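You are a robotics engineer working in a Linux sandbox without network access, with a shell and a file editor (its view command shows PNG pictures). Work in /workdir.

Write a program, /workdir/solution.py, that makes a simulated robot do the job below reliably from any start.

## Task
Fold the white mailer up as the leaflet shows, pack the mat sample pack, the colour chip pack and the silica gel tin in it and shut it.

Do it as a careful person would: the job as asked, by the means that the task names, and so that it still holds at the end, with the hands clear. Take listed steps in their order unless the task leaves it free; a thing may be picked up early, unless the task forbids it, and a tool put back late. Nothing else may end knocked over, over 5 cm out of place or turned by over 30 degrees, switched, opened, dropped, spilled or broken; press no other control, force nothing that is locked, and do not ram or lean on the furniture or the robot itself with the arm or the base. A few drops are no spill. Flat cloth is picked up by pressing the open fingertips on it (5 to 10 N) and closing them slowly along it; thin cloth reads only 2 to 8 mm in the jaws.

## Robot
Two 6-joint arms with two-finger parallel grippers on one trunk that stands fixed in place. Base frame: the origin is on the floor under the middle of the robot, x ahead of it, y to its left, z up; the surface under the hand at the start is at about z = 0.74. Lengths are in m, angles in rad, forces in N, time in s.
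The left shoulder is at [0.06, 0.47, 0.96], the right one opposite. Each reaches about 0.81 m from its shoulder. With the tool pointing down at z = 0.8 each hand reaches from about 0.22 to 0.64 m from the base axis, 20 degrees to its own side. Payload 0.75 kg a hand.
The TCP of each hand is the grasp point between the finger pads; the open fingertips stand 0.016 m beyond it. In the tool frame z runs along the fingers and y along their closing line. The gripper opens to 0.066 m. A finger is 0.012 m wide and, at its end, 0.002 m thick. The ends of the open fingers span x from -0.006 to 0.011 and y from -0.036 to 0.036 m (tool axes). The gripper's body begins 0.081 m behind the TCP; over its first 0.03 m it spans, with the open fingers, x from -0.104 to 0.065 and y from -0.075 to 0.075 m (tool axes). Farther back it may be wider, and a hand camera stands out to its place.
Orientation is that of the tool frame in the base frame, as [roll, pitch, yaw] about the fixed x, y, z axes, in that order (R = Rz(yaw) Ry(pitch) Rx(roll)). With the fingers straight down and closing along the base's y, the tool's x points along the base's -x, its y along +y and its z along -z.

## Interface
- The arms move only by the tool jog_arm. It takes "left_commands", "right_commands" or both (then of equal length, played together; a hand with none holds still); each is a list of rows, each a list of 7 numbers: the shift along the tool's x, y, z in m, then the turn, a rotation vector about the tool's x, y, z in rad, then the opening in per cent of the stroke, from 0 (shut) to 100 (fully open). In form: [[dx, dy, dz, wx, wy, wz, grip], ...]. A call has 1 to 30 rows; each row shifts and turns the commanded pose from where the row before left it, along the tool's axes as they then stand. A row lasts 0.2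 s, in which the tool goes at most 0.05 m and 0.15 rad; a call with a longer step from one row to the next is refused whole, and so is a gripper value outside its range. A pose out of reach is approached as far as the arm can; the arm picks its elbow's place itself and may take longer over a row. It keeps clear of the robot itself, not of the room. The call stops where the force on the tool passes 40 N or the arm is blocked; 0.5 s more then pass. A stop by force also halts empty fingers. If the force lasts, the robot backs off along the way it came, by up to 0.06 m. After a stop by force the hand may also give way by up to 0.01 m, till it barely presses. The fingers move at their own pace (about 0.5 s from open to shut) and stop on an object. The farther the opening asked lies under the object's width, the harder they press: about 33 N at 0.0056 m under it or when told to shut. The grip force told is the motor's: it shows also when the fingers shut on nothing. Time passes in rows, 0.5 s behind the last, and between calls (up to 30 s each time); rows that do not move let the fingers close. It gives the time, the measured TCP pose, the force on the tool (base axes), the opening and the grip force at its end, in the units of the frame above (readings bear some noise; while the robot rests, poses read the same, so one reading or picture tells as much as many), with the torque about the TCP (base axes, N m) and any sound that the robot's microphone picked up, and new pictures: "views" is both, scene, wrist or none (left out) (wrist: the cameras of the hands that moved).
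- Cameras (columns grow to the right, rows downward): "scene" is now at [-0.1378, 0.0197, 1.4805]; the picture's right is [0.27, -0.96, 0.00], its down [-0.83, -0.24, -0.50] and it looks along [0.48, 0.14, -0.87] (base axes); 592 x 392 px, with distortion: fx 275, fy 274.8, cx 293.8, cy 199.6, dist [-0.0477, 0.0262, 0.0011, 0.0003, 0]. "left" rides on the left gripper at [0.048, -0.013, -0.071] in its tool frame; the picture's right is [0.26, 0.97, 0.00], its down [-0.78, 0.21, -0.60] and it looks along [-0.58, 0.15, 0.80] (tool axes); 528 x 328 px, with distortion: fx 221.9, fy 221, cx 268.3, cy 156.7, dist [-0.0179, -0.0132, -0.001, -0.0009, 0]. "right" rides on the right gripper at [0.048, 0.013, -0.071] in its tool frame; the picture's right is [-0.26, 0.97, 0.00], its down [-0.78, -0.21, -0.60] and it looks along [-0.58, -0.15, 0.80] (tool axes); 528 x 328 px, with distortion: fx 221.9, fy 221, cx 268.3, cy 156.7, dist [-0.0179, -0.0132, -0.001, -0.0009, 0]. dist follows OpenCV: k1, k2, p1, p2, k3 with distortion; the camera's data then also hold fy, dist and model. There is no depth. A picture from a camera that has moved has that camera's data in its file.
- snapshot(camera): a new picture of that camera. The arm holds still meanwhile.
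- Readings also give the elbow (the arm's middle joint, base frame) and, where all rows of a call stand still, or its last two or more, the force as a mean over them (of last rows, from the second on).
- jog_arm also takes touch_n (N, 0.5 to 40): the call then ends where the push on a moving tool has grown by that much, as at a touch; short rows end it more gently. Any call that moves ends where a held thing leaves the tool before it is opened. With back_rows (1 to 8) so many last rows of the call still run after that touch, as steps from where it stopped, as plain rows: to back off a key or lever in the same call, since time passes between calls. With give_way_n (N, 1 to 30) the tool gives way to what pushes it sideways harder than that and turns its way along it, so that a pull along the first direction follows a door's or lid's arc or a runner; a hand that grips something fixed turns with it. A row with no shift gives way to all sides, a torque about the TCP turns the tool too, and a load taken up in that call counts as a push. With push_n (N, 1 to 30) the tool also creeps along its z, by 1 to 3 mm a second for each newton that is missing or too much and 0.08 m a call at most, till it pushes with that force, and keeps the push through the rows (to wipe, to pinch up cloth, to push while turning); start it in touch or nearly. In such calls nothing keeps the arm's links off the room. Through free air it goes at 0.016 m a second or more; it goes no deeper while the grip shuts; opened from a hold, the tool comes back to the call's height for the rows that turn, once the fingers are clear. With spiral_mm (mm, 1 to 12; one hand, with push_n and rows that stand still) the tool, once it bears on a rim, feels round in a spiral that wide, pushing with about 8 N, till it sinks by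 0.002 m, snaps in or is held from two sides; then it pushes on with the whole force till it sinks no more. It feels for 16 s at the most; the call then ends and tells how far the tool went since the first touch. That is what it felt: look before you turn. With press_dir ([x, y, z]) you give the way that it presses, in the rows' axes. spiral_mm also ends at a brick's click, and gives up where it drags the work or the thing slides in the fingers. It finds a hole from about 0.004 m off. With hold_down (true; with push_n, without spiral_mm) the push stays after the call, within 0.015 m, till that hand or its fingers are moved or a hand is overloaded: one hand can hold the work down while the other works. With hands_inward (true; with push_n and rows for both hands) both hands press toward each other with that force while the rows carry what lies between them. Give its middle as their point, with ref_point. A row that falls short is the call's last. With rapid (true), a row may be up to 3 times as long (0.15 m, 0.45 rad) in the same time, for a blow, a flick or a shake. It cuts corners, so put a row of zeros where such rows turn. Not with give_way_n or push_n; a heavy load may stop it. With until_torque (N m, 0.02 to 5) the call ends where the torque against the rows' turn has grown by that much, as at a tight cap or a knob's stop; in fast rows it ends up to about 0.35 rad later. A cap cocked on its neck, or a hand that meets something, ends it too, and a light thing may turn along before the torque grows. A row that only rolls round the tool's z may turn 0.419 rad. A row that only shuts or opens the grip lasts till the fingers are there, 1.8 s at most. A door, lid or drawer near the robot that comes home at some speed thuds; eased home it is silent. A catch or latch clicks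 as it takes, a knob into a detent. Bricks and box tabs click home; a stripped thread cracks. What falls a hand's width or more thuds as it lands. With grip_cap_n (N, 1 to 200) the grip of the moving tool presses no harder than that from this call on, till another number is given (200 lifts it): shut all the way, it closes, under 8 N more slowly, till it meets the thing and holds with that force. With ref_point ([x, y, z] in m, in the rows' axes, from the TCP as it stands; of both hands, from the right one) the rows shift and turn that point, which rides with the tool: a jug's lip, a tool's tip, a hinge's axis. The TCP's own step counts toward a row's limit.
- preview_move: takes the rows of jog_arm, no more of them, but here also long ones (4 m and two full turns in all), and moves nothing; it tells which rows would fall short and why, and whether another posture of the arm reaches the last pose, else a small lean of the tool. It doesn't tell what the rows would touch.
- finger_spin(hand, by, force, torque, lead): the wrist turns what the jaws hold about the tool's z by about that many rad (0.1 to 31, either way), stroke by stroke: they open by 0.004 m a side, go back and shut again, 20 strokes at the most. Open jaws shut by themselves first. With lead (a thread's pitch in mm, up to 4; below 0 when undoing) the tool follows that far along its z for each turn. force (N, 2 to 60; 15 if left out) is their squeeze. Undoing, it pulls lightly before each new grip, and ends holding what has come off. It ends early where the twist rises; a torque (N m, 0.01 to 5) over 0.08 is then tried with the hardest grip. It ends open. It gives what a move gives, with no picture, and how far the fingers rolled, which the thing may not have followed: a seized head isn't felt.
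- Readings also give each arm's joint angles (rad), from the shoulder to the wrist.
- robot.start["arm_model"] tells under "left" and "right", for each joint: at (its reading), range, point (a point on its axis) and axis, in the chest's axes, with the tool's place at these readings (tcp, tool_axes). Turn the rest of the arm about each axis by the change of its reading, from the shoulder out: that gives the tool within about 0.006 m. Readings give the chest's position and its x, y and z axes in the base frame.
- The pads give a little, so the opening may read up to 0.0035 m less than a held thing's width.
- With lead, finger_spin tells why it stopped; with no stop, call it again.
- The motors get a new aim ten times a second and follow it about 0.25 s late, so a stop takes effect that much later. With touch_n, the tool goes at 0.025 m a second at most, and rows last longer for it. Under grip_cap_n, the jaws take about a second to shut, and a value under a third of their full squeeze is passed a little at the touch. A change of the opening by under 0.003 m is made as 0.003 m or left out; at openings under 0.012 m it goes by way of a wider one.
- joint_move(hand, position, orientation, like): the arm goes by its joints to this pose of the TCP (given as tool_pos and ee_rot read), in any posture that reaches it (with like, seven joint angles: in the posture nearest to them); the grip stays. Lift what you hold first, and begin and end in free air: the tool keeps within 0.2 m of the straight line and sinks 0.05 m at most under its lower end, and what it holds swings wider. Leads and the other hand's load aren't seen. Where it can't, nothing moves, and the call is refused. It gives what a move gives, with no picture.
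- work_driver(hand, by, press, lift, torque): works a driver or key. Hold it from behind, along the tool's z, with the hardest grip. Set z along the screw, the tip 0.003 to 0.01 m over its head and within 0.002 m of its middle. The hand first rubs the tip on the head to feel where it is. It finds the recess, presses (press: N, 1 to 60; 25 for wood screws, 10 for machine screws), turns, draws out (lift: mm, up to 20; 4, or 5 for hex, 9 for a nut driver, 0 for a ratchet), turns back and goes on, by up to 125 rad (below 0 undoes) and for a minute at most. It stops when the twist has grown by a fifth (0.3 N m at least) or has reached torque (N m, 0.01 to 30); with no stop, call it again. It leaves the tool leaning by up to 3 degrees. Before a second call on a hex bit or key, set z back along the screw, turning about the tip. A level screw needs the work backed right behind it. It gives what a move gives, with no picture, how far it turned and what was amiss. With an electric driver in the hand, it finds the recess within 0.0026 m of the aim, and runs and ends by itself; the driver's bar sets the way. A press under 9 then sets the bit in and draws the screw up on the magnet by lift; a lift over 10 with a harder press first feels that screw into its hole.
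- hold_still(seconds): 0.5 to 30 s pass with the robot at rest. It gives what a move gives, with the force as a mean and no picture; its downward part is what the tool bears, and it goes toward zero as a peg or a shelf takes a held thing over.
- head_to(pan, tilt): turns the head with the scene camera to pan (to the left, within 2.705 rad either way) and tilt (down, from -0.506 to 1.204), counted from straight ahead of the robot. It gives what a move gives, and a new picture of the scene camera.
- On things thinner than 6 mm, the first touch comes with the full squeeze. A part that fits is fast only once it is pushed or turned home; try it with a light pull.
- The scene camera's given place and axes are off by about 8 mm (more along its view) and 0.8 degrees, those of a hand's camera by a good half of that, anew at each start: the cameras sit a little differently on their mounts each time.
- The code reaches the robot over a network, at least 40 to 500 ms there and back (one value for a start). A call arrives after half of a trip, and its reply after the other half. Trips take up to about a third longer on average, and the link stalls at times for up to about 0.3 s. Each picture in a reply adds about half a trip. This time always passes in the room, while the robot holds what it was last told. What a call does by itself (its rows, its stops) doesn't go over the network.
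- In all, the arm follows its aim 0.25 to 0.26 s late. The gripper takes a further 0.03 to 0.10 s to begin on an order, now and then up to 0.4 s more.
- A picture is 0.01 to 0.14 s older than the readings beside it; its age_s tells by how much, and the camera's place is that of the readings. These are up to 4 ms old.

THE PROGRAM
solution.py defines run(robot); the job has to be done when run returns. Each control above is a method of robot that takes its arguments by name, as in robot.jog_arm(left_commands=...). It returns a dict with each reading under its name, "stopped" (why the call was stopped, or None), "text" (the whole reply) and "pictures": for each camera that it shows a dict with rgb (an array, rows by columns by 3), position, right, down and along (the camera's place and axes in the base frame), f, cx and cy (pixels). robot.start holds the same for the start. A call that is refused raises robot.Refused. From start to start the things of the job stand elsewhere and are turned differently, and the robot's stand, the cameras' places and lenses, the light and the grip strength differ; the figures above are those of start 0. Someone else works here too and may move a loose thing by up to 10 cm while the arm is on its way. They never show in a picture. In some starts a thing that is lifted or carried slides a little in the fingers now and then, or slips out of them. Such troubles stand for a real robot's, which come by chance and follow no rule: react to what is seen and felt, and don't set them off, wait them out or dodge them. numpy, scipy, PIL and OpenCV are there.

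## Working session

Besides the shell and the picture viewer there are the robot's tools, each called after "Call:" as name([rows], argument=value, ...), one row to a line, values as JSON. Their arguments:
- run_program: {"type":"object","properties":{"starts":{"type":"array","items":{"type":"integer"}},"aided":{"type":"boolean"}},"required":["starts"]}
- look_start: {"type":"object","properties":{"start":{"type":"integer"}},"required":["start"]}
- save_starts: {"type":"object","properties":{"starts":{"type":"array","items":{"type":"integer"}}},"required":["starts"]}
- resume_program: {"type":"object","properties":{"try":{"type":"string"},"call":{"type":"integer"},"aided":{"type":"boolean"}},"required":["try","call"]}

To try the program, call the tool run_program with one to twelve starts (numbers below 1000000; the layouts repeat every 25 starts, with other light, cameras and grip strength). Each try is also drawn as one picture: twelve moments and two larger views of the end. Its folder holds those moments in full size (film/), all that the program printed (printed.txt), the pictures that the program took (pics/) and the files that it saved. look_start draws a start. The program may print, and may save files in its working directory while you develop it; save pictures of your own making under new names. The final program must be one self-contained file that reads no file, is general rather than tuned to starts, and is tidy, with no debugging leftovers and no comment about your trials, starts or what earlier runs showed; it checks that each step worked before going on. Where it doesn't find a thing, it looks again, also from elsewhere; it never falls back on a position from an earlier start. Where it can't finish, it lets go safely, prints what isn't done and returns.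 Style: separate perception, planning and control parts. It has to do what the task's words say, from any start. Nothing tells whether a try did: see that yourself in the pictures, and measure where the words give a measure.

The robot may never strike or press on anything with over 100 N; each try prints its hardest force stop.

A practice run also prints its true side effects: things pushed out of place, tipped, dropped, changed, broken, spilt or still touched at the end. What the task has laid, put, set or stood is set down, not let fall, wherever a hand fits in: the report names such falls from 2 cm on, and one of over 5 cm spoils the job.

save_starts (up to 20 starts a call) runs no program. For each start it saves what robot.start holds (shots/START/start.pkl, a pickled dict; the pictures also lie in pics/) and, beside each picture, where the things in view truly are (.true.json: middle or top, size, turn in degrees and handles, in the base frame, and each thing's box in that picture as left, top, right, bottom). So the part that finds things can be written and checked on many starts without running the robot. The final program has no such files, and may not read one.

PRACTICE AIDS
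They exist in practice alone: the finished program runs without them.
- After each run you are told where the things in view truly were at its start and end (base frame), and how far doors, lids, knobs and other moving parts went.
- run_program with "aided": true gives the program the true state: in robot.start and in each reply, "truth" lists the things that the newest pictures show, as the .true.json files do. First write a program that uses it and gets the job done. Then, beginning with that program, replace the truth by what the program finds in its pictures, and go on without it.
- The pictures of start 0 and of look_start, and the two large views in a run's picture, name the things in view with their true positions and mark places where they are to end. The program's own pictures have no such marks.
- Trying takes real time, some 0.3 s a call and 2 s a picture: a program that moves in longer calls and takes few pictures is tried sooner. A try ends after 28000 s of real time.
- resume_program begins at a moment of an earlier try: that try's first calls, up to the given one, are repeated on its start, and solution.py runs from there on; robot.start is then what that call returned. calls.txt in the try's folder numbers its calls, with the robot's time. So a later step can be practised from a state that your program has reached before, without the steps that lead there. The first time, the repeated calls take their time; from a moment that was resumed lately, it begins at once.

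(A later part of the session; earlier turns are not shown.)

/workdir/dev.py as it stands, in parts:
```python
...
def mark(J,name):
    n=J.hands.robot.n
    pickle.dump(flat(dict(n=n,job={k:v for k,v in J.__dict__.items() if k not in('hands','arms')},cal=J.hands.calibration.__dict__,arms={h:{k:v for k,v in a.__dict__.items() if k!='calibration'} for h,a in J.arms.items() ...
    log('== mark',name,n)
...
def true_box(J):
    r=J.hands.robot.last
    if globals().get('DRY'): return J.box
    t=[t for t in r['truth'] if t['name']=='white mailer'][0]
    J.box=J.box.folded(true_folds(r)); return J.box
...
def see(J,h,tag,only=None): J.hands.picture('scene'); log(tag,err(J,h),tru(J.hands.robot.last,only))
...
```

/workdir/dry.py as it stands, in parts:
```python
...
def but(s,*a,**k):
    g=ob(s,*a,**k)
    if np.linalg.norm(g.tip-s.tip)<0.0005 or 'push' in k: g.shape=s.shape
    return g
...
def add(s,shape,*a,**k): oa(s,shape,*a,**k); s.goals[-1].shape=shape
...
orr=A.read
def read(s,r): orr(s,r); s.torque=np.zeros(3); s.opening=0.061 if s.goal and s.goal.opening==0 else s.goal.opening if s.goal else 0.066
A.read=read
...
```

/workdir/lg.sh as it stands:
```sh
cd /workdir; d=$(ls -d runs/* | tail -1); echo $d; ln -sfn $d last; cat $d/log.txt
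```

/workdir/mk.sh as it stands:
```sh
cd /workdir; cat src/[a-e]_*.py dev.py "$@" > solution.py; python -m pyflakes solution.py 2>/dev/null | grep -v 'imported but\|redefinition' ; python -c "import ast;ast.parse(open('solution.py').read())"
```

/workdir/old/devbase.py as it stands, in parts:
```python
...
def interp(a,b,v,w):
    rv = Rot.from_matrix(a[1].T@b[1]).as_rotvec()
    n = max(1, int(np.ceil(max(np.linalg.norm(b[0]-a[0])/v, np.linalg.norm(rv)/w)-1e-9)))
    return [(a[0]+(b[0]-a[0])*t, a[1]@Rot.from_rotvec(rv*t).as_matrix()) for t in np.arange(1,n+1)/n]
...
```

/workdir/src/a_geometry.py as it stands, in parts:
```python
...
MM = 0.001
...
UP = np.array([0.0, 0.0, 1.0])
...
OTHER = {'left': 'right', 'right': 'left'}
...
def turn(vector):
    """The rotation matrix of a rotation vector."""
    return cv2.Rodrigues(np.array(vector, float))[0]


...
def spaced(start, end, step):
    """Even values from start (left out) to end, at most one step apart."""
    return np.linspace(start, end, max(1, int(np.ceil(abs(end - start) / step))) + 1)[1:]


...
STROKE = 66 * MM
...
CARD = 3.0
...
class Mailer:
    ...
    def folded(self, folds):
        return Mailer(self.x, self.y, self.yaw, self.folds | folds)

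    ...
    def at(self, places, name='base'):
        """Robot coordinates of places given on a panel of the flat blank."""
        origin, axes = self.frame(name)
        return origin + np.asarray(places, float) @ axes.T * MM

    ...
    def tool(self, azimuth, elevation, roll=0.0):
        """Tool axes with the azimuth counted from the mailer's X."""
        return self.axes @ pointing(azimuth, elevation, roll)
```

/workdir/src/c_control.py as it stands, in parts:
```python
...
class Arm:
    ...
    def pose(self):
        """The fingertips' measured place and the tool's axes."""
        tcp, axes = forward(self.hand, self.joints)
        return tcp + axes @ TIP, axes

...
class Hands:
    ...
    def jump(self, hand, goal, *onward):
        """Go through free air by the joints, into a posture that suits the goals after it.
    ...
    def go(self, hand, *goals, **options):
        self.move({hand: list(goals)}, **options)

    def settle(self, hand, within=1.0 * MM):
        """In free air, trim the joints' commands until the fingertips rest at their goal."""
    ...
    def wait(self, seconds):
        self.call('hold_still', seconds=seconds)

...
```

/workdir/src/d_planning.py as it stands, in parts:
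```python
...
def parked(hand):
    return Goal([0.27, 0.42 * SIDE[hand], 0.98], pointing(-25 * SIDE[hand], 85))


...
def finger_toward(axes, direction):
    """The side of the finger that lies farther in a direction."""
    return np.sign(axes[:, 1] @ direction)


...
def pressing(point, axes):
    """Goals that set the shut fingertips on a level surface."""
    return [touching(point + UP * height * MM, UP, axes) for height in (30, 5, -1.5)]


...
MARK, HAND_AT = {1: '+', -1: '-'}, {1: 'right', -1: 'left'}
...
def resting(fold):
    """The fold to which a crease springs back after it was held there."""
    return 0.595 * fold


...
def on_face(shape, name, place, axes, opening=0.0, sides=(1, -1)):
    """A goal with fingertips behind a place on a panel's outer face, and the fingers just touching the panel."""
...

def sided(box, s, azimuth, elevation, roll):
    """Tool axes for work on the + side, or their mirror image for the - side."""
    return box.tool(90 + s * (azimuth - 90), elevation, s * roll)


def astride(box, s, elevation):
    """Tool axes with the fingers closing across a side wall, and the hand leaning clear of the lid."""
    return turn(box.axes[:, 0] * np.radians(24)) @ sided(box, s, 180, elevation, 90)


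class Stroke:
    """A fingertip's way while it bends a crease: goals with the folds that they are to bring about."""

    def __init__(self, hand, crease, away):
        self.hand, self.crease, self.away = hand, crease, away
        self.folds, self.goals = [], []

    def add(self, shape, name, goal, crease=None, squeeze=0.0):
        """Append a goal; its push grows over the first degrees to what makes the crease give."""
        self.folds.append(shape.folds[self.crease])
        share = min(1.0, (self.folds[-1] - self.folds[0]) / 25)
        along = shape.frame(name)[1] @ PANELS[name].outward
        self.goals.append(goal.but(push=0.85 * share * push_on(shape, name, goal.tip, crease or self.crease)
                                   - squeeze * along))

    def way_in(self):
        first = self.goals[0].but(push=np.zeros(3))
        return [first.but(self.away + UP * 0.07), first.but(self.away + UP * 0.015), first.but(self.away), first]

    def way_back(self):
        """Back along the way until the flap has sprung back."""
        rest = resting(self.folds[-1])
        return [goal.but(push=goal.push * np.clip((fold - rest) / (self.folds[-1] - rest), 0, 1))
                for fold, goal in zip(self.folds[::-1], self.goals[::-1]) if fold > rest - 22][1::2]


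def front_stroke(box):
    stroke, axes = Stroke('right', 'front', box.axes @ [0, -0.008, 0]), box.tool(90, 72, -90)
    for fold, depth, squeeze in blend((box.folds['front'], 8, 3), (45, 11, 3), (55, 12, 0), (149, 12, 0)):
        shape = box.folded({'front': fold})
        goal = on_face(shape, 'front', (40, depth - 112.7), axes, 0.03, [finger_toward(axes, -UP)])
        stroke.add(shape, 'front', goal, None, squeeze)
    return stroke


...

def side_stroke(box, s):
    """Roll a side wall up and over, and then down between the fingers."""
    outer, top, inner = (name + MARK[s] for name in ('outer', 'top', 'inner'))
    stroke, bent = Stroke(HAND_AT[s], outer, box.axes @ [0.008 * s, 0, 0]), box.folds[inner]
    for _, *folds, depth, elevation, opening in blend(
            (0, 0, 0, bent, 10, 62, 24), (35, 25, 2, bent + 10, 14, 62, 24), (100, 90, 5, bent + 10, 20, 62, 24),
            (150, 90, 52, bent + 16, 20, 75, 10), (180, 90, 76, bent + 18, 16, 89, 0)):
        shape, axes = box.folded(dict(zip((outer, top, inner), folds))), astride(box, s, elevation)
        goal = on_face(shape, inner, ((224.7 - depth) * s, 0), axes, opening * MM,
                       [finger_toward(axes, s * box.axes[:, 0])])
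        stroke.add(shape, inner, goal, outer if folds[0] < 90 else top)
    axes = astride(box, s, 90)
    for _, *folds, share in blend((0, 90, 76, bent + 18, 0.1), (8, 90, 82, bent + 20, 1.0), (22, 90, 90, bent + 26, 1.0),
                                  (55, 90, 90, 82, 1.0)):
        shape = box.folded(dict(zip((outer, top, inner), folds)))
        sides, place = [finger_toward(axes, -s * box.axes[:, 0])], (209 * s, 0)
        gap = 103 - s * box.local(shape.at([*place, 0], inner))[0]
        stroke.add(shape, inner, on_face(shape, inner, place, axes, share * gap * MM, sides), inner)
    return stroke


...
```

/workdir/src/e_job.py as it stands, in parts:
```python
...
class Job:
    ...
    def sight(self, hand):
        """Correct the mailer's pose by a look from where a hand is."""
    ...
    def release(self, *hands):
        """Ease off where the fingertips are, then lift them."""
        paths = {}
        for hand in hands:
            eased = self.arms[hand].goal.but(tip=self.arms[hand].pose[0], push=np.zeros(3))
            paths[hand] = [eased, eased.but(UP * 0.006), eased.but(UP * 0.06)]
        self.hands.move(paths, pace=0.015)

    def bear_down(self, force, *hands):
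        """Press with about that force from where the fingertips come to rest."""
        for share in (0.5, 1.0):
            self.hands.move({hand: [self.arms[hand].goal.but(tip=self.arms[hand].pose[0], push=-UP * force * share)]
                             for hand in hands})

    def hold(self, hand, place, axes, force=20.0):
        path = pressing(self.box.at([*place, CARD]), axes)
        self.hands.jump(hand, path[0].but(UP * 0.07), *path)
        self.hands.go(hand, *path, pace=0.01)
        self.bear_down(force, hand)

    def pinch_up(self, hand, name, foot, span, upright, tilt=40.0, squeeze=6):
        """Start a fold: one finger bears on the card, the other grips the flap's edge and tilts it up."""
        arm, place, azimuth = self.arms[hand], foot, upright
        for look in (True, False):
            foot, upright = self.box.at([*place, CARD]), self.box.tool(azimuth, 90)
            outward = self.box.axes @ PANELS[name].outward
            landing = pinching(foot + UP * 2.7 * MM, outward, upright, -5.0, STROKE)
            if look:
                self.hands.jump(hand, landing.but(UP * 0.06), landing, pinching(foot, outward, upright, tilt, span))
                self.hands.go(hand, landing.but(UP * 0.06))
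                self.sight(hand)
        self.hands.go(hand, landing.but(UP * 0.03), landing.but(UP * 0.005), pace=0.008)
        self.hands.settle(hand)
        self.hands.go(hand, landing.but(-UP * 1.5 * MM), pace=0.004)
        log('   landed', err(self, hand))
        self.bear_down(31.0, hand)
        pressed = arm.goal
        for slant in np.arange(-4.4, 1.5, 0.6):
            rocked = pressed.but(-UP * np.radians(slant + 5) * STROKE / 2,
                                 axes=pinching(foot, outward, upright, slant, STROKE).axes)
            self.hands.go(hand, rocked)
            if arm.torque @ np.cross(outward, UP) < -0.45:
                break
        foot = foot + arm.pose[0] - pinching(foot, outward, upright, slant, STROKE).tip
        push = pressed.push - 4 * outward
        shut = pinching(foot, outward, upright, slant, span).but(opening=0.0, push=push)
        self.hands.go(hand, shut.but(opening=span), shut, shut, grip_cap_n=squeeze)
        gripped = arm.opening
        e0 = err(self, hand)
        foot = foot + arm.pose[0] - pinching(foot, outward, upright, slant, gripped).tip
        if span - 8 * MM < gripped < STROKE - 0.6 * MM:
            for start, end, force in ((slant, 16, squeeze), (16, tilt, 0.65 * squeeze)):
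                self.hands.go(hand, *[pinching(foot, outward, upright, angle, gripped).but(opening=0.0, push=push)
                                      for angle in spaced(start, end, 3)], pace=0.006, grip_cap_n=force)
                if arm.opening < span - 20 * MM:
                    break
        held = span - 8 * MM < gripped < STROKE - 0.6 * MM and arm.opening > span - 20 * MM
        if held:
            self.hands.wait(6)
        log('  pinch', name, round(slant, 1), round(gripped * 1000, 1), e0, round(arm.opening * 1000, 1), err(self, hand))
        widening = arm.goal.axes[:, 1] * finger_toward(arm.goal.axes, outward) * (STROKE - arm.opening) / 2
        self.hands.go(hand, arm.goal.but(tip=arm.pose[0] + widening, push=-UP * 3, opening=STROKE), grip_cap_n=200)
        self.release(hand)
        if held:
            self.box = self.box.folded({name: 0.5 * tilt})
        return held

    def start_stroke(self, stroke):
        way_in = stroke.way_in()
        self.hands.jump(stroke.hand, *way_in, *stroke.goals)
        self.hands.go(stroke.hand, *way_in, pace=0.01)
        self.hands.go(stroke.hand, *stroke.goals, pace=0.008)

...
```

```bash
cd /workdir
python - <<'EOF'
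p='src/d_planning.py'; s=open(p).read()
a=s.index('def front_stroke'); b=s.index('def side_stroke')
s=s[:a]+'''def stretch(keys, start, end, step=7.0):
    """Rows for folds from start to end, the other numbers read off between the key rows."""
    keys, folds = np.array(keys, float), np.r_[start, spaced(start, end, step)]
    return np.column_stack([folds] + [np.interp(folds, keys[:, 0], column) for column in keys.T[1:]])


def front_stroke(box):
    stroke, axes = Stroke('right', 'front', box.axes @ [0, -0.008, 0]), box.tool(90, 72, -90)
    for fold, depth, squeeze in stretch(((16, 8, 3), (45, 11, 3), (55, 12, 0)), box.folds['front'], 149):
        shape = box.folded({'front': fold})
        goal = on_face(shape, 'front', (40, depth - 112.7), axes, 0.03, [finger_toward(axes, -UP)])
        stroke.add(shape, 'front', goal, None, squeeze)
    return stroke


def back_stroke(box, start, end):
    """Raise the back wall by the lid's wing, far from its crease, then bear on the lid."""
    stroke = Stroke('right', 'back', box.axes @ [0.035, 0.004, -0.002])
    keys = ((18, 121, 174, 162, 30), (60, 121, 174, 176, 24), (95, 120, 174, 184, 22), (128, 75, 150, 188, 24),
            (149, 70, 140, 186, 26))
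    for fold, x, y, *way in stretch(keys, start, end):
        shape = box.folded({'back': fold})
        stroke.add(shape, 'lid', on_face(shape, 'wing+', (x, y), box.tool(*way, 90)))
    return stroke


def ear_stroke(box, wall, s):
    name, y = wall + ' ear' + MARK[s], {'front': -1, 'back': 1}[wall]
    keys = {'front': ((-14, 160, 33), (25, 160, 37), (100, 162, 37), (130, 170, 30), (158, 178, 26)),
            'back': ((-14, 187, 33), (25, 182, 34), (60, 170, 38), (100, 160, 37), (158, 156, 31))}[wall]
    stroke = Stroke(HAND_AT[s], name, box.axes @ [0.03 * s, 0.005 * y, 0])
    for fold, *way in stretch(keys, box.folds[name] - 8, 158, 9):
        shape = box.folded({name: fold})
        stroke.add(shape, name, on_face(shape, name, (128 * s, 74 * y), sided(box, s, *way, 90)))
    return stroke


'''+s[b:]
open(p,'w').write(s)
p='src/e_job.py'; s=open(p).read()
a=s.index('    def hold('); b=s.index('    def pinch_up')
s=s[:a]+'''    def hold(self, hand, place, axes, force=20.0):
        path = pressing(self.box.at([*place, CARD]), axes)
        self.hands.jump(hand, path[0].but(UP * 0.07), *path)
        self.hands.go(hand, *path, pace=0.01)
        self.bear_down(force, hand)

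'''+s[b:]
a=s.index('    def start_stroke')
s=s[:a]+'''    def reach(self, stroke):
        way_in = stroke.way_in()
        self.hands.jump(stroke.hand, *way_in, *stroke.goals)
        self.hands.go(stroke.hand, *way_in[:-1], pace=0.01)
        self.hands.settle(stroke.hand, 1.5 * MM)
        self.hands.go(stroke.hand, way_in[-1], pace=0.008)

    def overbend(self, stroke, seconds, leave):
        """Bend a crease well past its place and hold it there, so that it stays near its place."""
        self.hands.go(stroke.hand, *stroke.goals, pace=0.008)
        self.hands.wait(seconds)
        see(self, stroke.hand, 'held ' + stroke.crease)
        back = stroke.way_back()
        self.hands.go(stroke.hand, *back, *[back[-1].but(self.box.axes @ shift * MM) for shift in leave], pace=0.015)
        self.box = self.box.folded({stroke.crease: resting(min(stroke.folds[-1], 143))})
'''
s=s.replace("< -0.45:","< -0.35:").replace("np.arange(-4.4, 1.5, 0.6)","np.arange(-4.4, 1.5, 0.5)").replace("- 4 * outward","- 2.5 * outward").replace("0.65 * squeeze","0.75 * squeeze").replace("span - 8 * MM < gripped","span - 5 * MM < gripped")
open(p,'w').write(s)
EOF
cat > exp.py <<'EOF'
RESUME='028_start7/mark_slid.pkl'
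def pinches(J):
    H=J.hands; oks=[]
    for hand,name,foot,span,up,sq in (('left','inner-',(-163.5,0),0.0612,90,7),('right','inner+',(163.5,0),0.0612,90,7),('right','front',(75,-50),0.0627,180,9)):
        B=J.box; ok=J.pinch_up(hand,name,foot,span,up,42,sq); see(J,hand,f'{name} {ok}'); true_box(J)
        if hand=='left': H.jump('left',parked('left'))
        oks.append(ok)
    J.sight('right'); assert all(oks); mark(J,'pinched')
def prop(J):
    H=J.hands; B=J.box
    H.jump('right',parked('right'))
    J.hold('left',(-45,-100),B.tool(0,62,90),8); see(J,'left','rocked')
    S=back_stroke(B,18,52); J.reach(S); see(J,'right','under')
    J.release('left'); see(J,'right','propped')
    J.hold('left',(-45,-15),B.tool(15,60,-90)); see(J,'right','holding')
    J.overbend(S,8,[(50,5,0),(60,5,60)]); J.release('left'); see(J,'right','back'); true_box(J); J.sight('left'); mark(J,'prop')
def walls(J):
    H=J.hands; B=J.box
    J.hold('left',(-45,20),B.tool(-15,50,-90))
    S=front_stroke(J.box); J.reach(S); J.overbend(S,20,[(0,-5,60)]); see(J,'right','front'); J.release('left'); true_box(J); J.sight('right'); B=J.box; mark(J,'front')
    J.hold('left',(-45,-12),B.tool(25,62,-90))
    S=back_stroke(J.box,J.box.folds['back']-4,90); J.reach(S); J.overbend(S,8,[(50,5,0)]); J.release('left'); see(J,'right','back'); true_box(J)
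    J.hold('left',(-128,-15),B.tool(0,45,-90))
    S=back_stroke(J.box,J.box.folds['back']-4,149); J.reach(S); J.overbend(S,20,[(60,10,0)]); J.release('left'); see(J,'right','back'); true_box(J); J.sight('left'); mark(J,'back')
def ears(J,s):
    H=J.hands; B=J.box; h=HAND_AT[s]
    J.hold(OTHER[h],(-45*s,-15),sided(B,s,0,65,90))
    for wall in ('front','back'):
        S=ear_stroke(J.box,wall,s); J.reach(S); J.overbend(S,15,[(50*s,0,30),(60*s,0,80)]); see(J,h,wall+' ear'); true_box(J)
    mark(J,'ears'+MARK[s])
def roll(J,s):
    H=J.hands; B=J.box; h=HAND_AT[s]
    S=side_stroke(B,s); J.reach(S)
    for i in range(0,len(S.goals),6): H.go(h,*S.goals[i:i+6],pace=0.008); see(J,h,f'roll {i}',('outer','top','inner'))
def exp(J):
    pinches(J); prop(J); walls(J); ears(J,1); roll(J,1)
EOF
sed -i 's/s.opening=0.061 if/s.opening=0.0615 if/' dry.py; sh mk.sh exp.py; python dry.py
```

```text
 call 90 pinch_up:1106 n1 room 0.50 l/tip/top-:-3@0
 call 91 pinch_up:1106 n1 room 0.50 l/tip/top-:-3@0
 call 92 pinch_up:1112 n3 room 0.49 l/tip/top-:-3@0
 call 96 pinch_up:1127 n8 room 0.12 l/tip/outer-:-4@6
 call 97 release:1072 n6 room 0.12 l/tip/outer-:-4@0
 call 122 pinch_up:1127 n8 room 0.11 r/tip/outer+:-4@4
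 call 123 release:1072 n6 room 0.12 r/tip/outer+:-3@0
 call 142 pinch_up:1106 n1 room 0.42 r/tip/base:-3@0
 call 143 pinch_up:1112 n3 room 0.41 r/tip/base:-3@0
^^^^^^
                          for angle in spaced(start, end, 3)], pace=0.006, grip_cap_n=force)
                          ^^^^^^^^^^^^^^^^^^^^^^^^^^^^^^^^^^^^^^^^^^^^^^^^^^^^^^^^^^^^^^^^^^
  File "solution.py", line 724, in go
    self.move({hand: list(goals)}, **options)
    ~~~~~~~~~^^^^^^^^^^^^^^^^^^^^^^^^^^^^^^^^
  File "/workdir/dry.py", line 30, in move
    trace.clear(); cur={h:x.goal for h,x in s.arms.items()}; om(s,paths,*a,**k)
                                                             ~~^^^^^^^^^^^^^^^^
  File "solution.py", line 711, in move
    postures = [self.arms[hand].aim] + [self.arms[hand].solve(goal) for goal in goals]
                                        ~~~~~~~~~~~~~~~~~~~~~^^^^^^
  File "solution.py", line 617, in solve
    raise Trouble(f'the {self.hand} hand does not reach {np.round(goal.tip, 3)}')
Trouble: the right hand does not reach [ 0.3 -0.1  0.8]
```

```bash
cd /workdir && sed -i 's/(75,-50)/(84,-50)/; s/up,42,sq/up,40,sq/' exp.py && sed -i 's/self.hands.wait(6)/self.hands.wait(12)/' src/e_job.py && sh mk.sh exp.py; python dry.py | grep -v 'pinch_up.*tip/'
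```

```text
 call 97 release:1072 n6 room 0.15 l/tip/outer-:-3@0
 call 145 pinch_up:1118 n16 room 0.06 
 call 148 release:1072 n6 room 0.07 r/tip/base:-4@0
 call 152 hold:1083 n12 room 0.38 l/fing/front:-6@11 l/tip/front:-5@11 l/d405/deck:-4@11
 call 153 bear_down:1077 n1 room 0.41 l/fing/front:-6@0 l/tip/front:-5@0 l/d405/deck:-4@0
 call 154 bear_down:1077 n1 room 0.41 l/fing/front:-6@0 l/tip/front:-5@0 l/d405/deck:-4@0
 call 157 reach:1136 n9 room 0.15 l/fing/front:-6@8 l/tip/front:-5@8 l/d405/deck:-4@8
 call 158 reach:1138 n5 room 0.14 l/fing/front:-6@4 l/tip/front:-5@4 l/d405/deck:-4@4 r/fing/wing+:-2@4
 call 160 release:1072 n7 room 0.41 l/fing/front:-6@0 l/tip/front:-5@0 l/d405/deck:-4@0
 call 167 overbend:1142 n14 room 0.14 r/fing/wing+:-2@0
 call 170 overbend:1146 n17 room 0.14 r/fing/wing+:-2@6
 call 174 hold:1083 n11 room 0.26 l/d405/wing-:3@10
 call 175 bear_down:1077 n3 room 0.26 l/d405/wing-:3@2
 call 176 bear_down:1077 n3 room 0.26 l/d405/wing-:3@2
 call 178 reach:1136 n9 room 0.45 l/d405/wing-:3@8
 call 179 reach:1138 n1 room 0.44 l/d405/wing-:3@0
 call 180 overbend:1142 n20 room 0.35 l/d405/wing-:3@19
 call 183 overbend:1146 n11 room 0.37 l/d405/wing-:3@10
 call 185 release:1072 n10 room 0.26 l/d405/wing-:3@4
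 call 187 hold:1083 n12 room 0.34 l/fing/front ear-:-5@11 l/fing/front:-4@11 gap:1@0 l/body/front ear-:6@11
 call 188 bear_down:1077 n3 room 0.34 l/fing/front ear-:-5@0 l/fing/front:-4@0 l/body/front ear-:6@2
 call 189 bear_down:1077 n3 room 0.34 l/fing/front ear-:-5@0 l/fing/front:-4@0 l/body/front ear-:6@2
 call 191 reach:1136 n9 room 0.18 l/fing/front ear-:-5@0 l/fing/front:-4@0 l/body/front ear-:6@8
 call 192 reach:1138 n5 room 0.17 l/fing/front ear-:-5@0 l/fing/front:-4@0 r/fing/wing+:-2@4 l/body/front ear-:6@4
 call 193 overbend:1142 n26 room 0.17 l/d405/wing-:-15@25 l/fing/front ear-:-5@0 l/fing/front:-4@0 r/fing/wing+:-2@0 l/body/front ear-:6@25
 call 196 overbend:1146 n18 room 0.20 l/d405/wing-:-12@0 l/fing/front ear-:-5@0 l/fing/front:-4@0 r/fing/wing+:-1@12 l/body/front ear-:6@17
 call 197 release:1072 n10 room 0.34 l/fing/front ear-:-5@0 l/fing/front:-4@0 l/body/front ear-:6@4
 call 205 reach:1138 n5 room 0.27 r/fing/wing+:-1@4
 call 207 overbend:1142 n40 room 0.27 r/fing/wing+:-1@32
 call 210 overbend:1146 n20 room 0.42 r/fing/wing+:-1@2
 call 219 reach:1138 n4 room 0.43 r/fing/front ear+:0@3
 call 220 overbend:1142 n20 room 0.40 r/fing/front ear+:0@2
 call 227 reach:1138 n4 room 0.27 r/fing/back ear+:0@3
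 call 228 overbend:1142 n20 room 0.27 r/fing/back ear+:0@2
 call 246 roll:1247 n8 room 0.47 r/tip/inner+:-4@0 r/fing/outer+:-1@2 r/fing/top+:-1@2 r/d405/lid:5@7 r/d405/tuck:6@6
 call 248 roll:1247 n3 room 0.48 r/d405/lid:5@2 r/d405/wing+:5@2
```

```bash
cd /workdir && python - <<'EOF'
p='src/d_planning.py'; s=open(p).read()
a=s.index('def sided'); b=s.index('class Stroke')
s=s[:a]+'''def sided(box, s, azimuth, elevation, roll, lean=0.0):
    """Tool axes for work on the + side, or their mirror image for the - side, leaning away from the lid."""
    return turn(box.axes[:, 0] * np.radians(lean)) @ box.tool(90 + s * (azimuth - 90), elevation, s * roll)


'''+s[b:]
s=s.replace("astride(box, s, elevation)","sided(box, s, 180, elevation, 90, 26)").replace("astride(box, s, 90)","sided(box, s, 180, 90, 90, 26)")
open(p,'w').write(s)
p='exp.py'; s=open(p).read()
s=s.replace("B.tool(0,62,90),8","B.tool(0,62,-90),8").replace("(-45,-15),B.tool(15,60,-90)","(-45,-5),sided(B,1,0,60,90,5)").replace("(-45,20),B.tool(-15,50,-90)","(-45,20),B.tool(-10,52,90)")
s=s.replace("    J.hold('left',(-45,-12),B.tool(25,62,-90))","    H.jump('right',parked('right')); J.hold('left',(-45,2),sided(B,1,0,62,90,17))").replace("B.tool(0,45,-90))","B.tool(0,45,90))").replace("(-45*s,-15),sided(B,s,0,65,90)","(-45*s,0),sided(B,s,0,68,90,14)")
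open(p,'w').write(s)
EOF
sh mk.sh exp.py; python dry.py | grep -v 'pinch_up.*tip/\|bear_down\|release'
```

```text
 call 145 pinch_up:1113 n16 room 0.06 
 call 152 hold:1078 n12 room 0.42 l/tip/front:-5@11 l/fing/front:-5@11
 call 157 reach:1131 n9 room 0.15 l/tip/front:-5@8 l/fing/front:-5@8
 call 158 reach:1133 n5 room 0.14 l/tip/front:-5@4 l/fing/front:-5@4 r/fing/wing+:-2@4
 call 167 overbend:1137 n14 room 0.14 r/fing/wing+:-2@0
 call 170 overbend:1141 n17 room 0.14 r/fing/wing+:-2@6
 call 180 overbend:1137 n20 room 0.35 gap:12@19
 call 188 hold:1078 n11 room 0.17 l/body/front ear-:0@10 l/d405/front ear-:2@10
 call 192 reach:1131 n9 room 0.18 l/body/front ear-:0@8 l/d405/front ear-:2@0
 call 193 reach:1133 n5 room 0.17 r/fing/wing+:-2@4 l/body/front ear-:0@4 l/d405/front ear-:2@0
 call 194 overbend:1137 n26 room 0.17 r/fing/wing+:-2@0 l/body/front ear-:0@25 l/d405/front ear-:2@0
 call 197 overbend:1141 n18 room 0.20 r/fing/wing+:-1@12 l/body/front ear-:0@17 l/d405/front ear-:2@0
 call 206 reach:1133 n5 room 0.27 r/fing/wing+:-1@4
 call 208 overbend:1137 n40 room 0.27 r/fing/wing+:-1@32
 call 211 overbend:1141 n20 room 0.42 r/fing/wing+:-1@2
 call 215 hold:1078 n12 room 0.36 l/body/front ear-:6@11
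 call 219 reach:1131 n9 room 0.48 l/body/front ear-:6@8
 call 220 reach:1133 n4 room 0.43 r/fing/front ear+:0@3 l/body/front ear-:6@3
 call 221 overbend:1137 n20 room 0.40 r/fing/front ear+:0@2 l/body/front ear-:6@19
 call 224 overbend:1141 n13 room 0.42 l/body/front ear-:6@12
 call 227 reach:1131 n9 room 0.29 l/body/front ear-:6@8
 call 228 reach:1133 n4 room 0.27 r/fing/back ear+:0@3 l/body/front ear-:6@3
 call 229 overbend:1137 n20 room 0.27 r/fing/back ear+:0@2 l/body/front ear-:6@19
 call 232 overbend:1141 n13 room 0.44 l/body/front ear-:6@12
 call 235 reach:1131 n9 room 0.20 l/body/front ear-:6@8
 call 236 reach:1133 n2 room 0.27 l/body/front ear-:6@1
 call 237 roll:1242 n11 room 0.14 l/body/front ear-:6@10
 call 239 roll:1242 n12 room 0.13 l/body/front ear-:6@11
 call 241 roll:1242 n10 room 0.19 l/body/front ear-:6@9
 call 243 roll:1242 n6 room 0.33 l/body/front ear-:6@5
 call 245 roll:1242 n6 room 0.46 l/body/front ear-:6@5
 call 247 roll:1242 n8 room 0.47 r/tip/inner+:-4@0 r/fing/outer+:-1@2 r/fing/top+:-1@2 l/body/front ear-:6@7
 call 249 roll:1242 n3 room 0.49 l/body/front ear-:6@2
```

```bash
cd /workdir && sed -i 's/(-45,2),sided(B,1,0,62,90,17)/(-45,2),sided(B,1,0,72,90,15)/; s/sided(B,s,0,68,90,14)/sided(B,s,0,72,90,14)/; s/(-45,20),B.tool(-10,52,90)/(-52,20),B.tool(-10,52,90)/' exp.py; sh mk.sh exp.py; python dry.py | grep -v 'pinch_up.*tip/\|bear_down\|release\|wing+:-[12]\|ear+:0'
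```

```text
 call 145 pinch_up:1113 n16 room 0.06 
 call 152 hold:1078 n12 room 0.42 l/tip/front:-5@11 l/fing/front:-5@11
 call 157 reach:1131 n9 room 0.15 l/tip/front:-5@8 l/fing/front:-5@8
 call 247 roll:1242 n8 room 0.47 r/tip/inner+:-4@0 r/fing/outer+:-1@2 r/fing/top+:-1@2
```

Call:
resume_program(try="028_start7", call=73, aided=true)

```text
start 7: the program ran to its end; ended at 290 s after 75 calls; force stops 1, the hardest at 43 N; side effects: sm box is still touched; sm box back is still touched; picture: runs/036_start7/film.png
truly, at the start (base frame, m): white mailer middle [0.354, 0.041, 0.741], turned -92.0 degrees; mat sample pack middle [0.621, -0.254, 0.748], turned 118.0 degrees; white mailer inside top [0.358, 0.041, 0.743], turned -92.0 degrees; colour chip pack middle [0.417, 0.331, 0.748], turned -97.0 degrees; silica gel tin middle [0.554, 0.305, 0.748], turned -56.0 degrees; white mailer left inner wall middle [0.36, 0.237, 0.741], turned to 0.0 degrees (shut 90.0, open 0.0); white mailer right front ear middle [0.269, -0.075, 0.741], turned to -0.0 degrees (shut 90.0, open 0.0); white mailer right outer wall middle [0.351, -0.088, 0.741], turned to -0.0 degrees (shut 90.0, open 0.0); white mailer left wall top middle [0.359, 0.204, 0.741], turned to 0.0 degrees (shut 90.0, open 0.0); white mailer right wall top middle [0.35, -0.122, 0.741], turned to 0.0 degrees (shut 90.0, open 0.0); white mailer right inner wall middle [0.349, -0.155, 0.741], turned to 0.0 degrees (shut 90.0, open 0.0); white mailer front wall middle [0.272, 0.043, 0.741], turned to -0.0 degrees (shut 90.0, open 0.0); white mailer left back ear middle [0.439, 0.156, 0.741], turned to 0.0 degrees (shut 90.0, open 0.0); white mailer left outer wall middle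 [0.358, 0.17, 0.741], turned to -0.0 degrees (shut 90.0, open 0.0); white mailer left lid wing middle [0.522, 0.145, 0.741], turned to 0.0 degrees (shut 90.0, open 0.0); white mailer right back ear middle [0.433, -0.079, 0.741], turned to 0.0 degrees (shut 90.0, open 0.0)
truly, at the end (base frame, m): white mailer middle [0.663, -0.224, 0.777], turned 159.0 degrees; colour chip pack middle [0.417, 0.331, 0.748], turned -97.0 degrees; silica gel tin middle [0.554, 0.305, 0.748], turned -56.0 degrees; white mailer right front ear middle [0.578, -0.109, 0.786], turned to 0.0 degrees (shut 90.0, open 0.0); white mailer right outer wall middle [0.545, -0.177, 0.758], turned to 3.6 degrees (shut 90.0, open 0.0); white mailer front wall middle [0.687, -0.151, 0.806], turned to 18.9 degrees (shut 90.0, open 0.0); white mailer right wall top middle [0.513, -0.166, 0.754], turned to 0.5 degrees (shut 90.0, open 0.0); white mailer right inner wall middle [0.482, -0.157, 0.761], turned to 19.9 degrees (shut 90.0, open 0.0); white mailer right back ear middle [0.528, -0.257, 0.745], turned to 7.7 degrees (shut 90.0, open 0.0); white mailer back wall middle [0.636, -0.3, 0.761], turned to 7.3 degrees (shut 90.0, open 0.0); white mailer left front ear middle [0.795, -0.194, 0.825], turned to 0.0 degrees (shut 90.0, open 0.0); white mailer right lid wing middle [0.507, -0.337, 0.742], turned to 9.2 degrees (shut 90.0, open 0.0); white mailer left outer wall middle [0.782, -0.27, 0.799], turned to -0.2 degrees (shut 90.0, open 0.0); white mailer lid middle [0.607, -0.376, 0.757], turned to 5.7 degrees (shut 90.0, open 0.0); white mailer left back ear middle [0.745, -0.341, 0.781], turned to 0.1 degrees (shut 90.0, open 0.0); white mailer left wall top middle [0.813, -0.282, 0.804],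 turned to -0.4 degrees (shut 90.0, open 0.0)
truly, parts that move: white mailer left inner wall turns from 90 (shut) to 0 (open) degrees: 0 at the start, 0 to 41.9 on the way, 20.6 at the end; white mailer right front ear turns from 90 (shut) to 0 (open) degrees: -0 at the start, -0 to -0 on the way, 0 at the end; white mailer right outer wall turns from 90 (shut) to 0 (open) degrees: -0 at the start, -0.2 to 6.4 on the way, 3.6 at the end; white mailer left wall top turns from 90 (shut) to 0 (open) degrees: 0 at the start, -0.5 to 3.6 on the way, -0.4 at the end; white mailer right wall top turns from 90 (shut) to 0 (open) degrees: 0 at the start, 0 to 7.7 on the way, 0.5 at the end; white mailer right inner wall turns from 90 (shut) to 0 (open) degrees: 0 at the start, -0.1 to 41.1 on the way, 19.9 at the end; white mailer front wall turns from 90 (shut) to 0 (open) degrees: -0 at the start, -0 to 40.1 on the way, 18.9 at the end; white mailer left back ear turns from 90 (shut) to 0 (open) degrees: 0 at the start, 0 to 0.1 on the way, 0.1 at the end
```

```bash
cd /workdir && sh lg.sh | cut -c1-220
```

```text
runs/036_start7
   sight 76/150 d(-0.3,-1.0,-0.8)
   landed l e[1.4 2.  2.4] F[-2.  -1.1  4.4]
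  pinch inner- -1.9 60.5 l e[0.1 0.1 0.2] F[-7.1 -6.4 26.2] 56.8 l e[-0.   0.5  0.4] F[-4.6 -2.7 20.5]
inner- True l e[-0.9  3.3  0.2] F[ 1.1  0.6 -2.4] box [417.   2. 742.] -92 t0 inner-=21
   sight 86/142 d(-0.8,-1.4,-0.0)
   landed r e[ 0.1 -0.9  0.9] F[ 1.3 -1.5  4.8]
  pinch inner+ -3.4 63.5 r e[ 1.5 -0.1 -0. ] F[ 5.5 -3.5 23.4] 60.5 r e[-0.4 -3.2 -4.5] F[ 2.6 -0.2 16.8]
inner+ True r e[-1.   1.   0.8] F[-2.6  2.2 -1.7] box [417.   2. 742.] -92 t0 inner+=20
   sight 155/244 d(-0.9,-3.5,0.1)
   landed r e[-0.3  0.4  1.4] F[-0.4  1.2  1.5]
  pinch front -0.9 63.0 r e[ 0.  -0.3 -0.1] F[ 4.7 -6.  22.8] 57.8 r e[-2.9  0.3  2.2] F[-0.2 -3.4 21.3]
front True r e[-1.2 -1.1 -0.7] F[-1.9  3.2 -2.5] box [418.   2. 789.] -93 t10 front=19 inner+=20
   sight 0/92 d(-1.9,-3.5,1.1)
== mark pinched 137
rocked l e[-0.3 -0.4 -0.8] F[-1.3 -0.9 10. ] box [ 379. -460. 1015.] -156 t33 front=19 inner+=20
   ! 148 stopped in row 1 (right hand): the force on the tool passed its limit at 43 N (the readings are from after the stop); the commanded pose is now the measured one
 pinches(J); prop(J); walls(J); ears(J,1); roll(J,1)
                ~~~~^^^
  File "solution.py", line 1221, in prop
    S=back_stroke(B,18,52); J.reach(S); see(J,'right','under')
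                            ~~~~~~~^^^
  File "solution.py", line 1132, in reach
    self.hands.settle(stroke.hand, 1.5 * MM)
    ~~~~~~~~~~~~~~~~~^^^^^^^^^^^^^^^^^^^^^^^
  File "solution.py", line 733, in settle
    self.go(hand, arm.goal)
    ~~~~~~~^^^^^^^^^^^^^^^^
  File "solution.py", line 724, in go
    self.move({hand: list(goals)}, **options)
    ~~~~~~~~~^^^^^^^^^^^^^^^^^^^^^^^^^^^^^^^^
  File "solution.py", line 721, in move
    raise Trouble(f'a move ended early: {reply["stopped"] or "out of reach"}')
<run_path>.Trouble: a move ended early: stopped in row 1 (right hand): the force on the tool passed its limit at 43 N (the readings are from after the stop); the commanded pose is now the measured one

calls 148 time 104
```

```bash
cd /workdir && python - <<'EOF'
p='src/e_job.py'; s=open(p).read()
s=s.replace("""        self.hands.go(hand, arm.goal.but(tip=arm.pose[0] + widening, push=-UP * 3, opening=STROKE), grip_cap_n=200)
        self.release(hand)
""","""        opened = arm.goal.but(tip=arm.pose[0] + widening, push=-UP * 3, opening=STROKE)
        self.hands.go(hand, opened, grip_cap_n=200)
        clear = opened.but(-0.012 * opened.axes[:, 2], push=np.zeros(3))
        self.hands.go(hand, clear, clear.but(UP * 0.06), pace=0.012)
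""").replace("0.75 * squeeze","0.6 * squeeze")
open(p,'w').write(s)
p='exp.py'; s=open(p).read()
s=s.replace("""        B=J.box; ok=J.pinch_up""","""        s=1 if hand=='right' else -1
        if name!='front': J.hold(OTHER[hand],(-35*s,0),sided(J.box,s,0,52,90),16)
        B=J.box; ok=J.pinch_up""").replace("        if hand=='left': H.jump('left',parked('left'))\n","        if hand=='left': J.release('right'); H.jump('right',parked('right'))\n").replace("    J.sight('right'); assert","    J.release('left'); J.sight('right'); assert")
open(p,'w').write(s)
EOF
sh mk.sh exp.py; python dry.py | grep -v 'pinch_up.*tip/\|bear_down\|release\|wing+:-[12]\|ear+:0'
```

```text
 call 154 pinch_up:1113 n16 room 0.06 
 call 157 pinch_up:1125 n8 room 0.06 
 call 162 hold:1078 n12 room 0.42 l/tip/front:-5@11 l/fing/front:-5@11
 call 167 reach:1133 n9 room 0.15 l/tip/front:-5@8 l/fing/front:-5@8
 call 257 roll:1246 n8 room 0.47 r/tip/inner+:-4@0 r/fing/outer+:-1@2 r/fing/top+:-1@2
```

Call:
resume_program(try="028_start7", call=73, aided=true)

```text
start 7: the program ran to its end; ended at 279 s after 76 calls; force stops 0; side effects: none; picture: runs/037_start7/film.png
truly, at the start (base frame, m): white mailer middle [0.354, 0.041, 0.741], turned -92.0 degrees; mat sample pack middle [0.621, -0.254, 0.748], turned 118.0 degrees; white mailer inside top [0.358, 0.041, 0.743], turned -92.0 degrees; colour chip pack middle [0.417, 0.331, 0.748], turned -97.0 degrees; silica gel tin middle [0.554, 0.305, 0.748], turned -56.0 degrees; white mailer left inner wall middle [0.36, 0.237, 0.741], turned to 0.0 degrees (shut 90.0, open 0.0); white mailer right front ear middle [0.269, -0.075, 0.741], turned to -0.0 degrees (shut 90.0, open 0.0); white mailer right outer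 wall middle [0.351, -0.088, 0.741], turned to -0.0 degrees (shut 90.0, open 0.0); white mailer left wall top middle [0.359, 0.204, 0.741], turned to 0.0 degrees (shut 90.0, open 0.0); white mailer right wall top middle [0.35, -0.122, 0.741], turned to 0.0 degrees (shut 90.0, open 0.0); white mailer right inner wall middle [0.349, -0.155, 0.741], turned to 0.0 degrees (shut 90.0, open 0.0); white mailer front wall middle [0.272, 0.043, 0.741], turned to -0.0 degrees (shut 90.0, open 0.0); white mailer left back ear middle [0.439, 0.156, 0.741], turned to 0.0 degrees (shut 90.0, open 0.0); white mailer left outer wall middle [0.358, 0.17, 0.741], turned to -0.0 degrees (shut 90.0, open 0.0); white mailer left lid wing middle [0.522, 0.145, 0.741], turned to 0.0 degrees (shut 90.0, open 0.0); white mailer right back ear middle [0.433, -0.079, 0.741], turned to 0.0 degrees (shut 90.0, open 0.0)
truly, at the end (base frame, m): white mailer middle [0.417, 0.004, 0.742], turned -92.0 degrees; mat sample pack middle [0.621, -0.254, 0.748], turned 118.0 degrees; white mailer inside top [0.421, 0.004, 0.743], turned -92.0 degrees; colour chip pack middle [0.417, 0.331, 0.748], turned -97.0 degrees; silica gel tin middle [0.554, 0.305, 0.748], turned -56.0 degrees; white mailer right front ear middle [0.331, -0.11, 0.743], turned to -0.2 degrees (shut 90.0, open 0.0); white mailer left outer wall middle [0.422, 0.133, 0.742], turned to 0.1 degrees (shut 90.0, open 0.0); white mailer front wall middle [0.335, 0.007, 0.743], turned to 2.4 degrees (shut 90.0, open 0.0); white mailer back wall middle [0.5, 0.001, 0.741], turned to 0.0 degrees (shut 90.0, open 0.0); white mailer left front ear middle [0.341, 0.125, 0.743], turned to 0.0 degrees (shut 90.0, open 0.0); white mailer left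 back ear middle [0.504, 0.119, 0.742], turned to 0.1 degrees (shut 90.0, open 0.0); white mailer right outer wall middle [0.412, -0.125, 0.742], turned to 0.0 degrees (shut 90.0, open 0.0); white mailer left wall top middle [0.424, 0.167, 0.742], turned to 0.0 degrees (shut 90.0, open 0.0); white mailer right wall top middle [0.411, -0.159, 0.742], turned to 0.9 degrees (shut 90.0, open 0.0); white mailer right inner wall middle [0.409, -0.19, 0.753], turned to 20.5 degrees (shut 90.0, open 0.0); white mailer left inner wall middle [0.425, 0.198, 0.752], turned to 20.8 degrees (shut 90.0, open 0.0)
truly, parts that move: white mailer left inner wall turns from 90 (shut) to 0 (open) degrees: 0 at the start, 0 to 42.3 on the way, 20.8 at the end; white mailer right front ear turns from 90 (shut) to 0 (open) degrees: -0 at the start, -0.2 to -0 on the way, -0.2 at the end; white mailer right outer wall turns from 90 (shut) to 0 (open) degrees: -0 at the start, -0.2 to -0 on the way, 0 at the end; white mailer left wall top turns from 90 (shut) to 0 (open) degrees: 0 at the start, -0.1 to 1.2 on the way, 0 at the end; white mailer right wall top turns from 90 (shut) to 0 (open) degrees: 0 at the start, 0 to 13.1 on the way, 0.9 at the end; white mailer right inner wall turns from 90 (shut) to 0 (open) degrees: 0 at the start, 0 to 42.4 on the way, 20.5 at the end; white mailer front wall turns from 90 (shut) to 0 (open) degrees: -0 at the start, -0 to 16.9 on the way, 2.4 at the end; white mailer left back ear turns from 90 (shut) to 0 (open) degrees: 0 at the start, 0 to 0.1 on the way, 0.1 at the end
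```

```bash
cd /workdir && sh lg.sh | cut -c1-220
```

```text
runs/037_start7
   sight 83/151 d(0.7,-1.3,-0.9)
   landed l e[-0.1 -0.3  2.2] F[-2.9 -4.3  7.4]
  pinch inner- -2.4 59.5 l e[0.7 0.  0.4] F[-6.3 -5.4 24. ] 57.8 l e[1.3 0.1 0.4] F[-3.7 -0.2 20.6]
inner- True l e[ 1.4 -0.7  0.1] F[ 0.8  0.4 -2.6] box [417.   3. 741.] -92 t0 inner-=21
   sight 79/141 d(-0.7,-1.2,0.1)
   landed r e[-0.7 -0.1  1. ] F[-0.3 -0.7  4.7]
  pinch inner+ -3.4 64.0 r e[ 1.3 -0.2 -0.2] F[ 5.3 -2.1 24.3] 61.0 r e[-0.9 -3.  -3.9] F[ 1.   1.  18.6]
inner+ True r e[ 1.1 -1.9 -1.7] F[-0.   0.2 -2.6] box [417.   4. 741.] -92 t0 inner+=21 top+=1
   sight 125/244 d(-1.4,-4.0,0.4)
   landed r e[ 1.1 -0.4  0.6] F[ 0.3 -0.8  4.4]
  pinch front -0.9 62.5 r e[0.2 0.2 0.1] F[ 3.8 -4.  21.8] 0.0 r e[ 12.3   5.1 -15.1] F[ 1.4 -2.6  4.7]
front False r e[-0.  -0.5  0.6] F[-0.3  0.1 -2.2] box [417.   4. 741.] -92 t0 front=2 inner+=20 inner-=21 top+=1
   sight 58/113 d(-4.7,4.5,0.3)
Traceback (most recent call last):
  File "solution.py", line 1195, in run
    try: exp(J)
         ~~~^^^
  File "solution.py", line 1248, in exp
    pinches(J); prop(J); walls(J); ears(J,1); roll(J,1)
    ~~~~~~~^^^
  File "solution.py", line 1220, in pinches
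    J.release('left'); J.sight('right'); assert all(oks); mark(J,'pinched')
                                                ~~~^^^^^
AssertionError

calls 149 time 111
```

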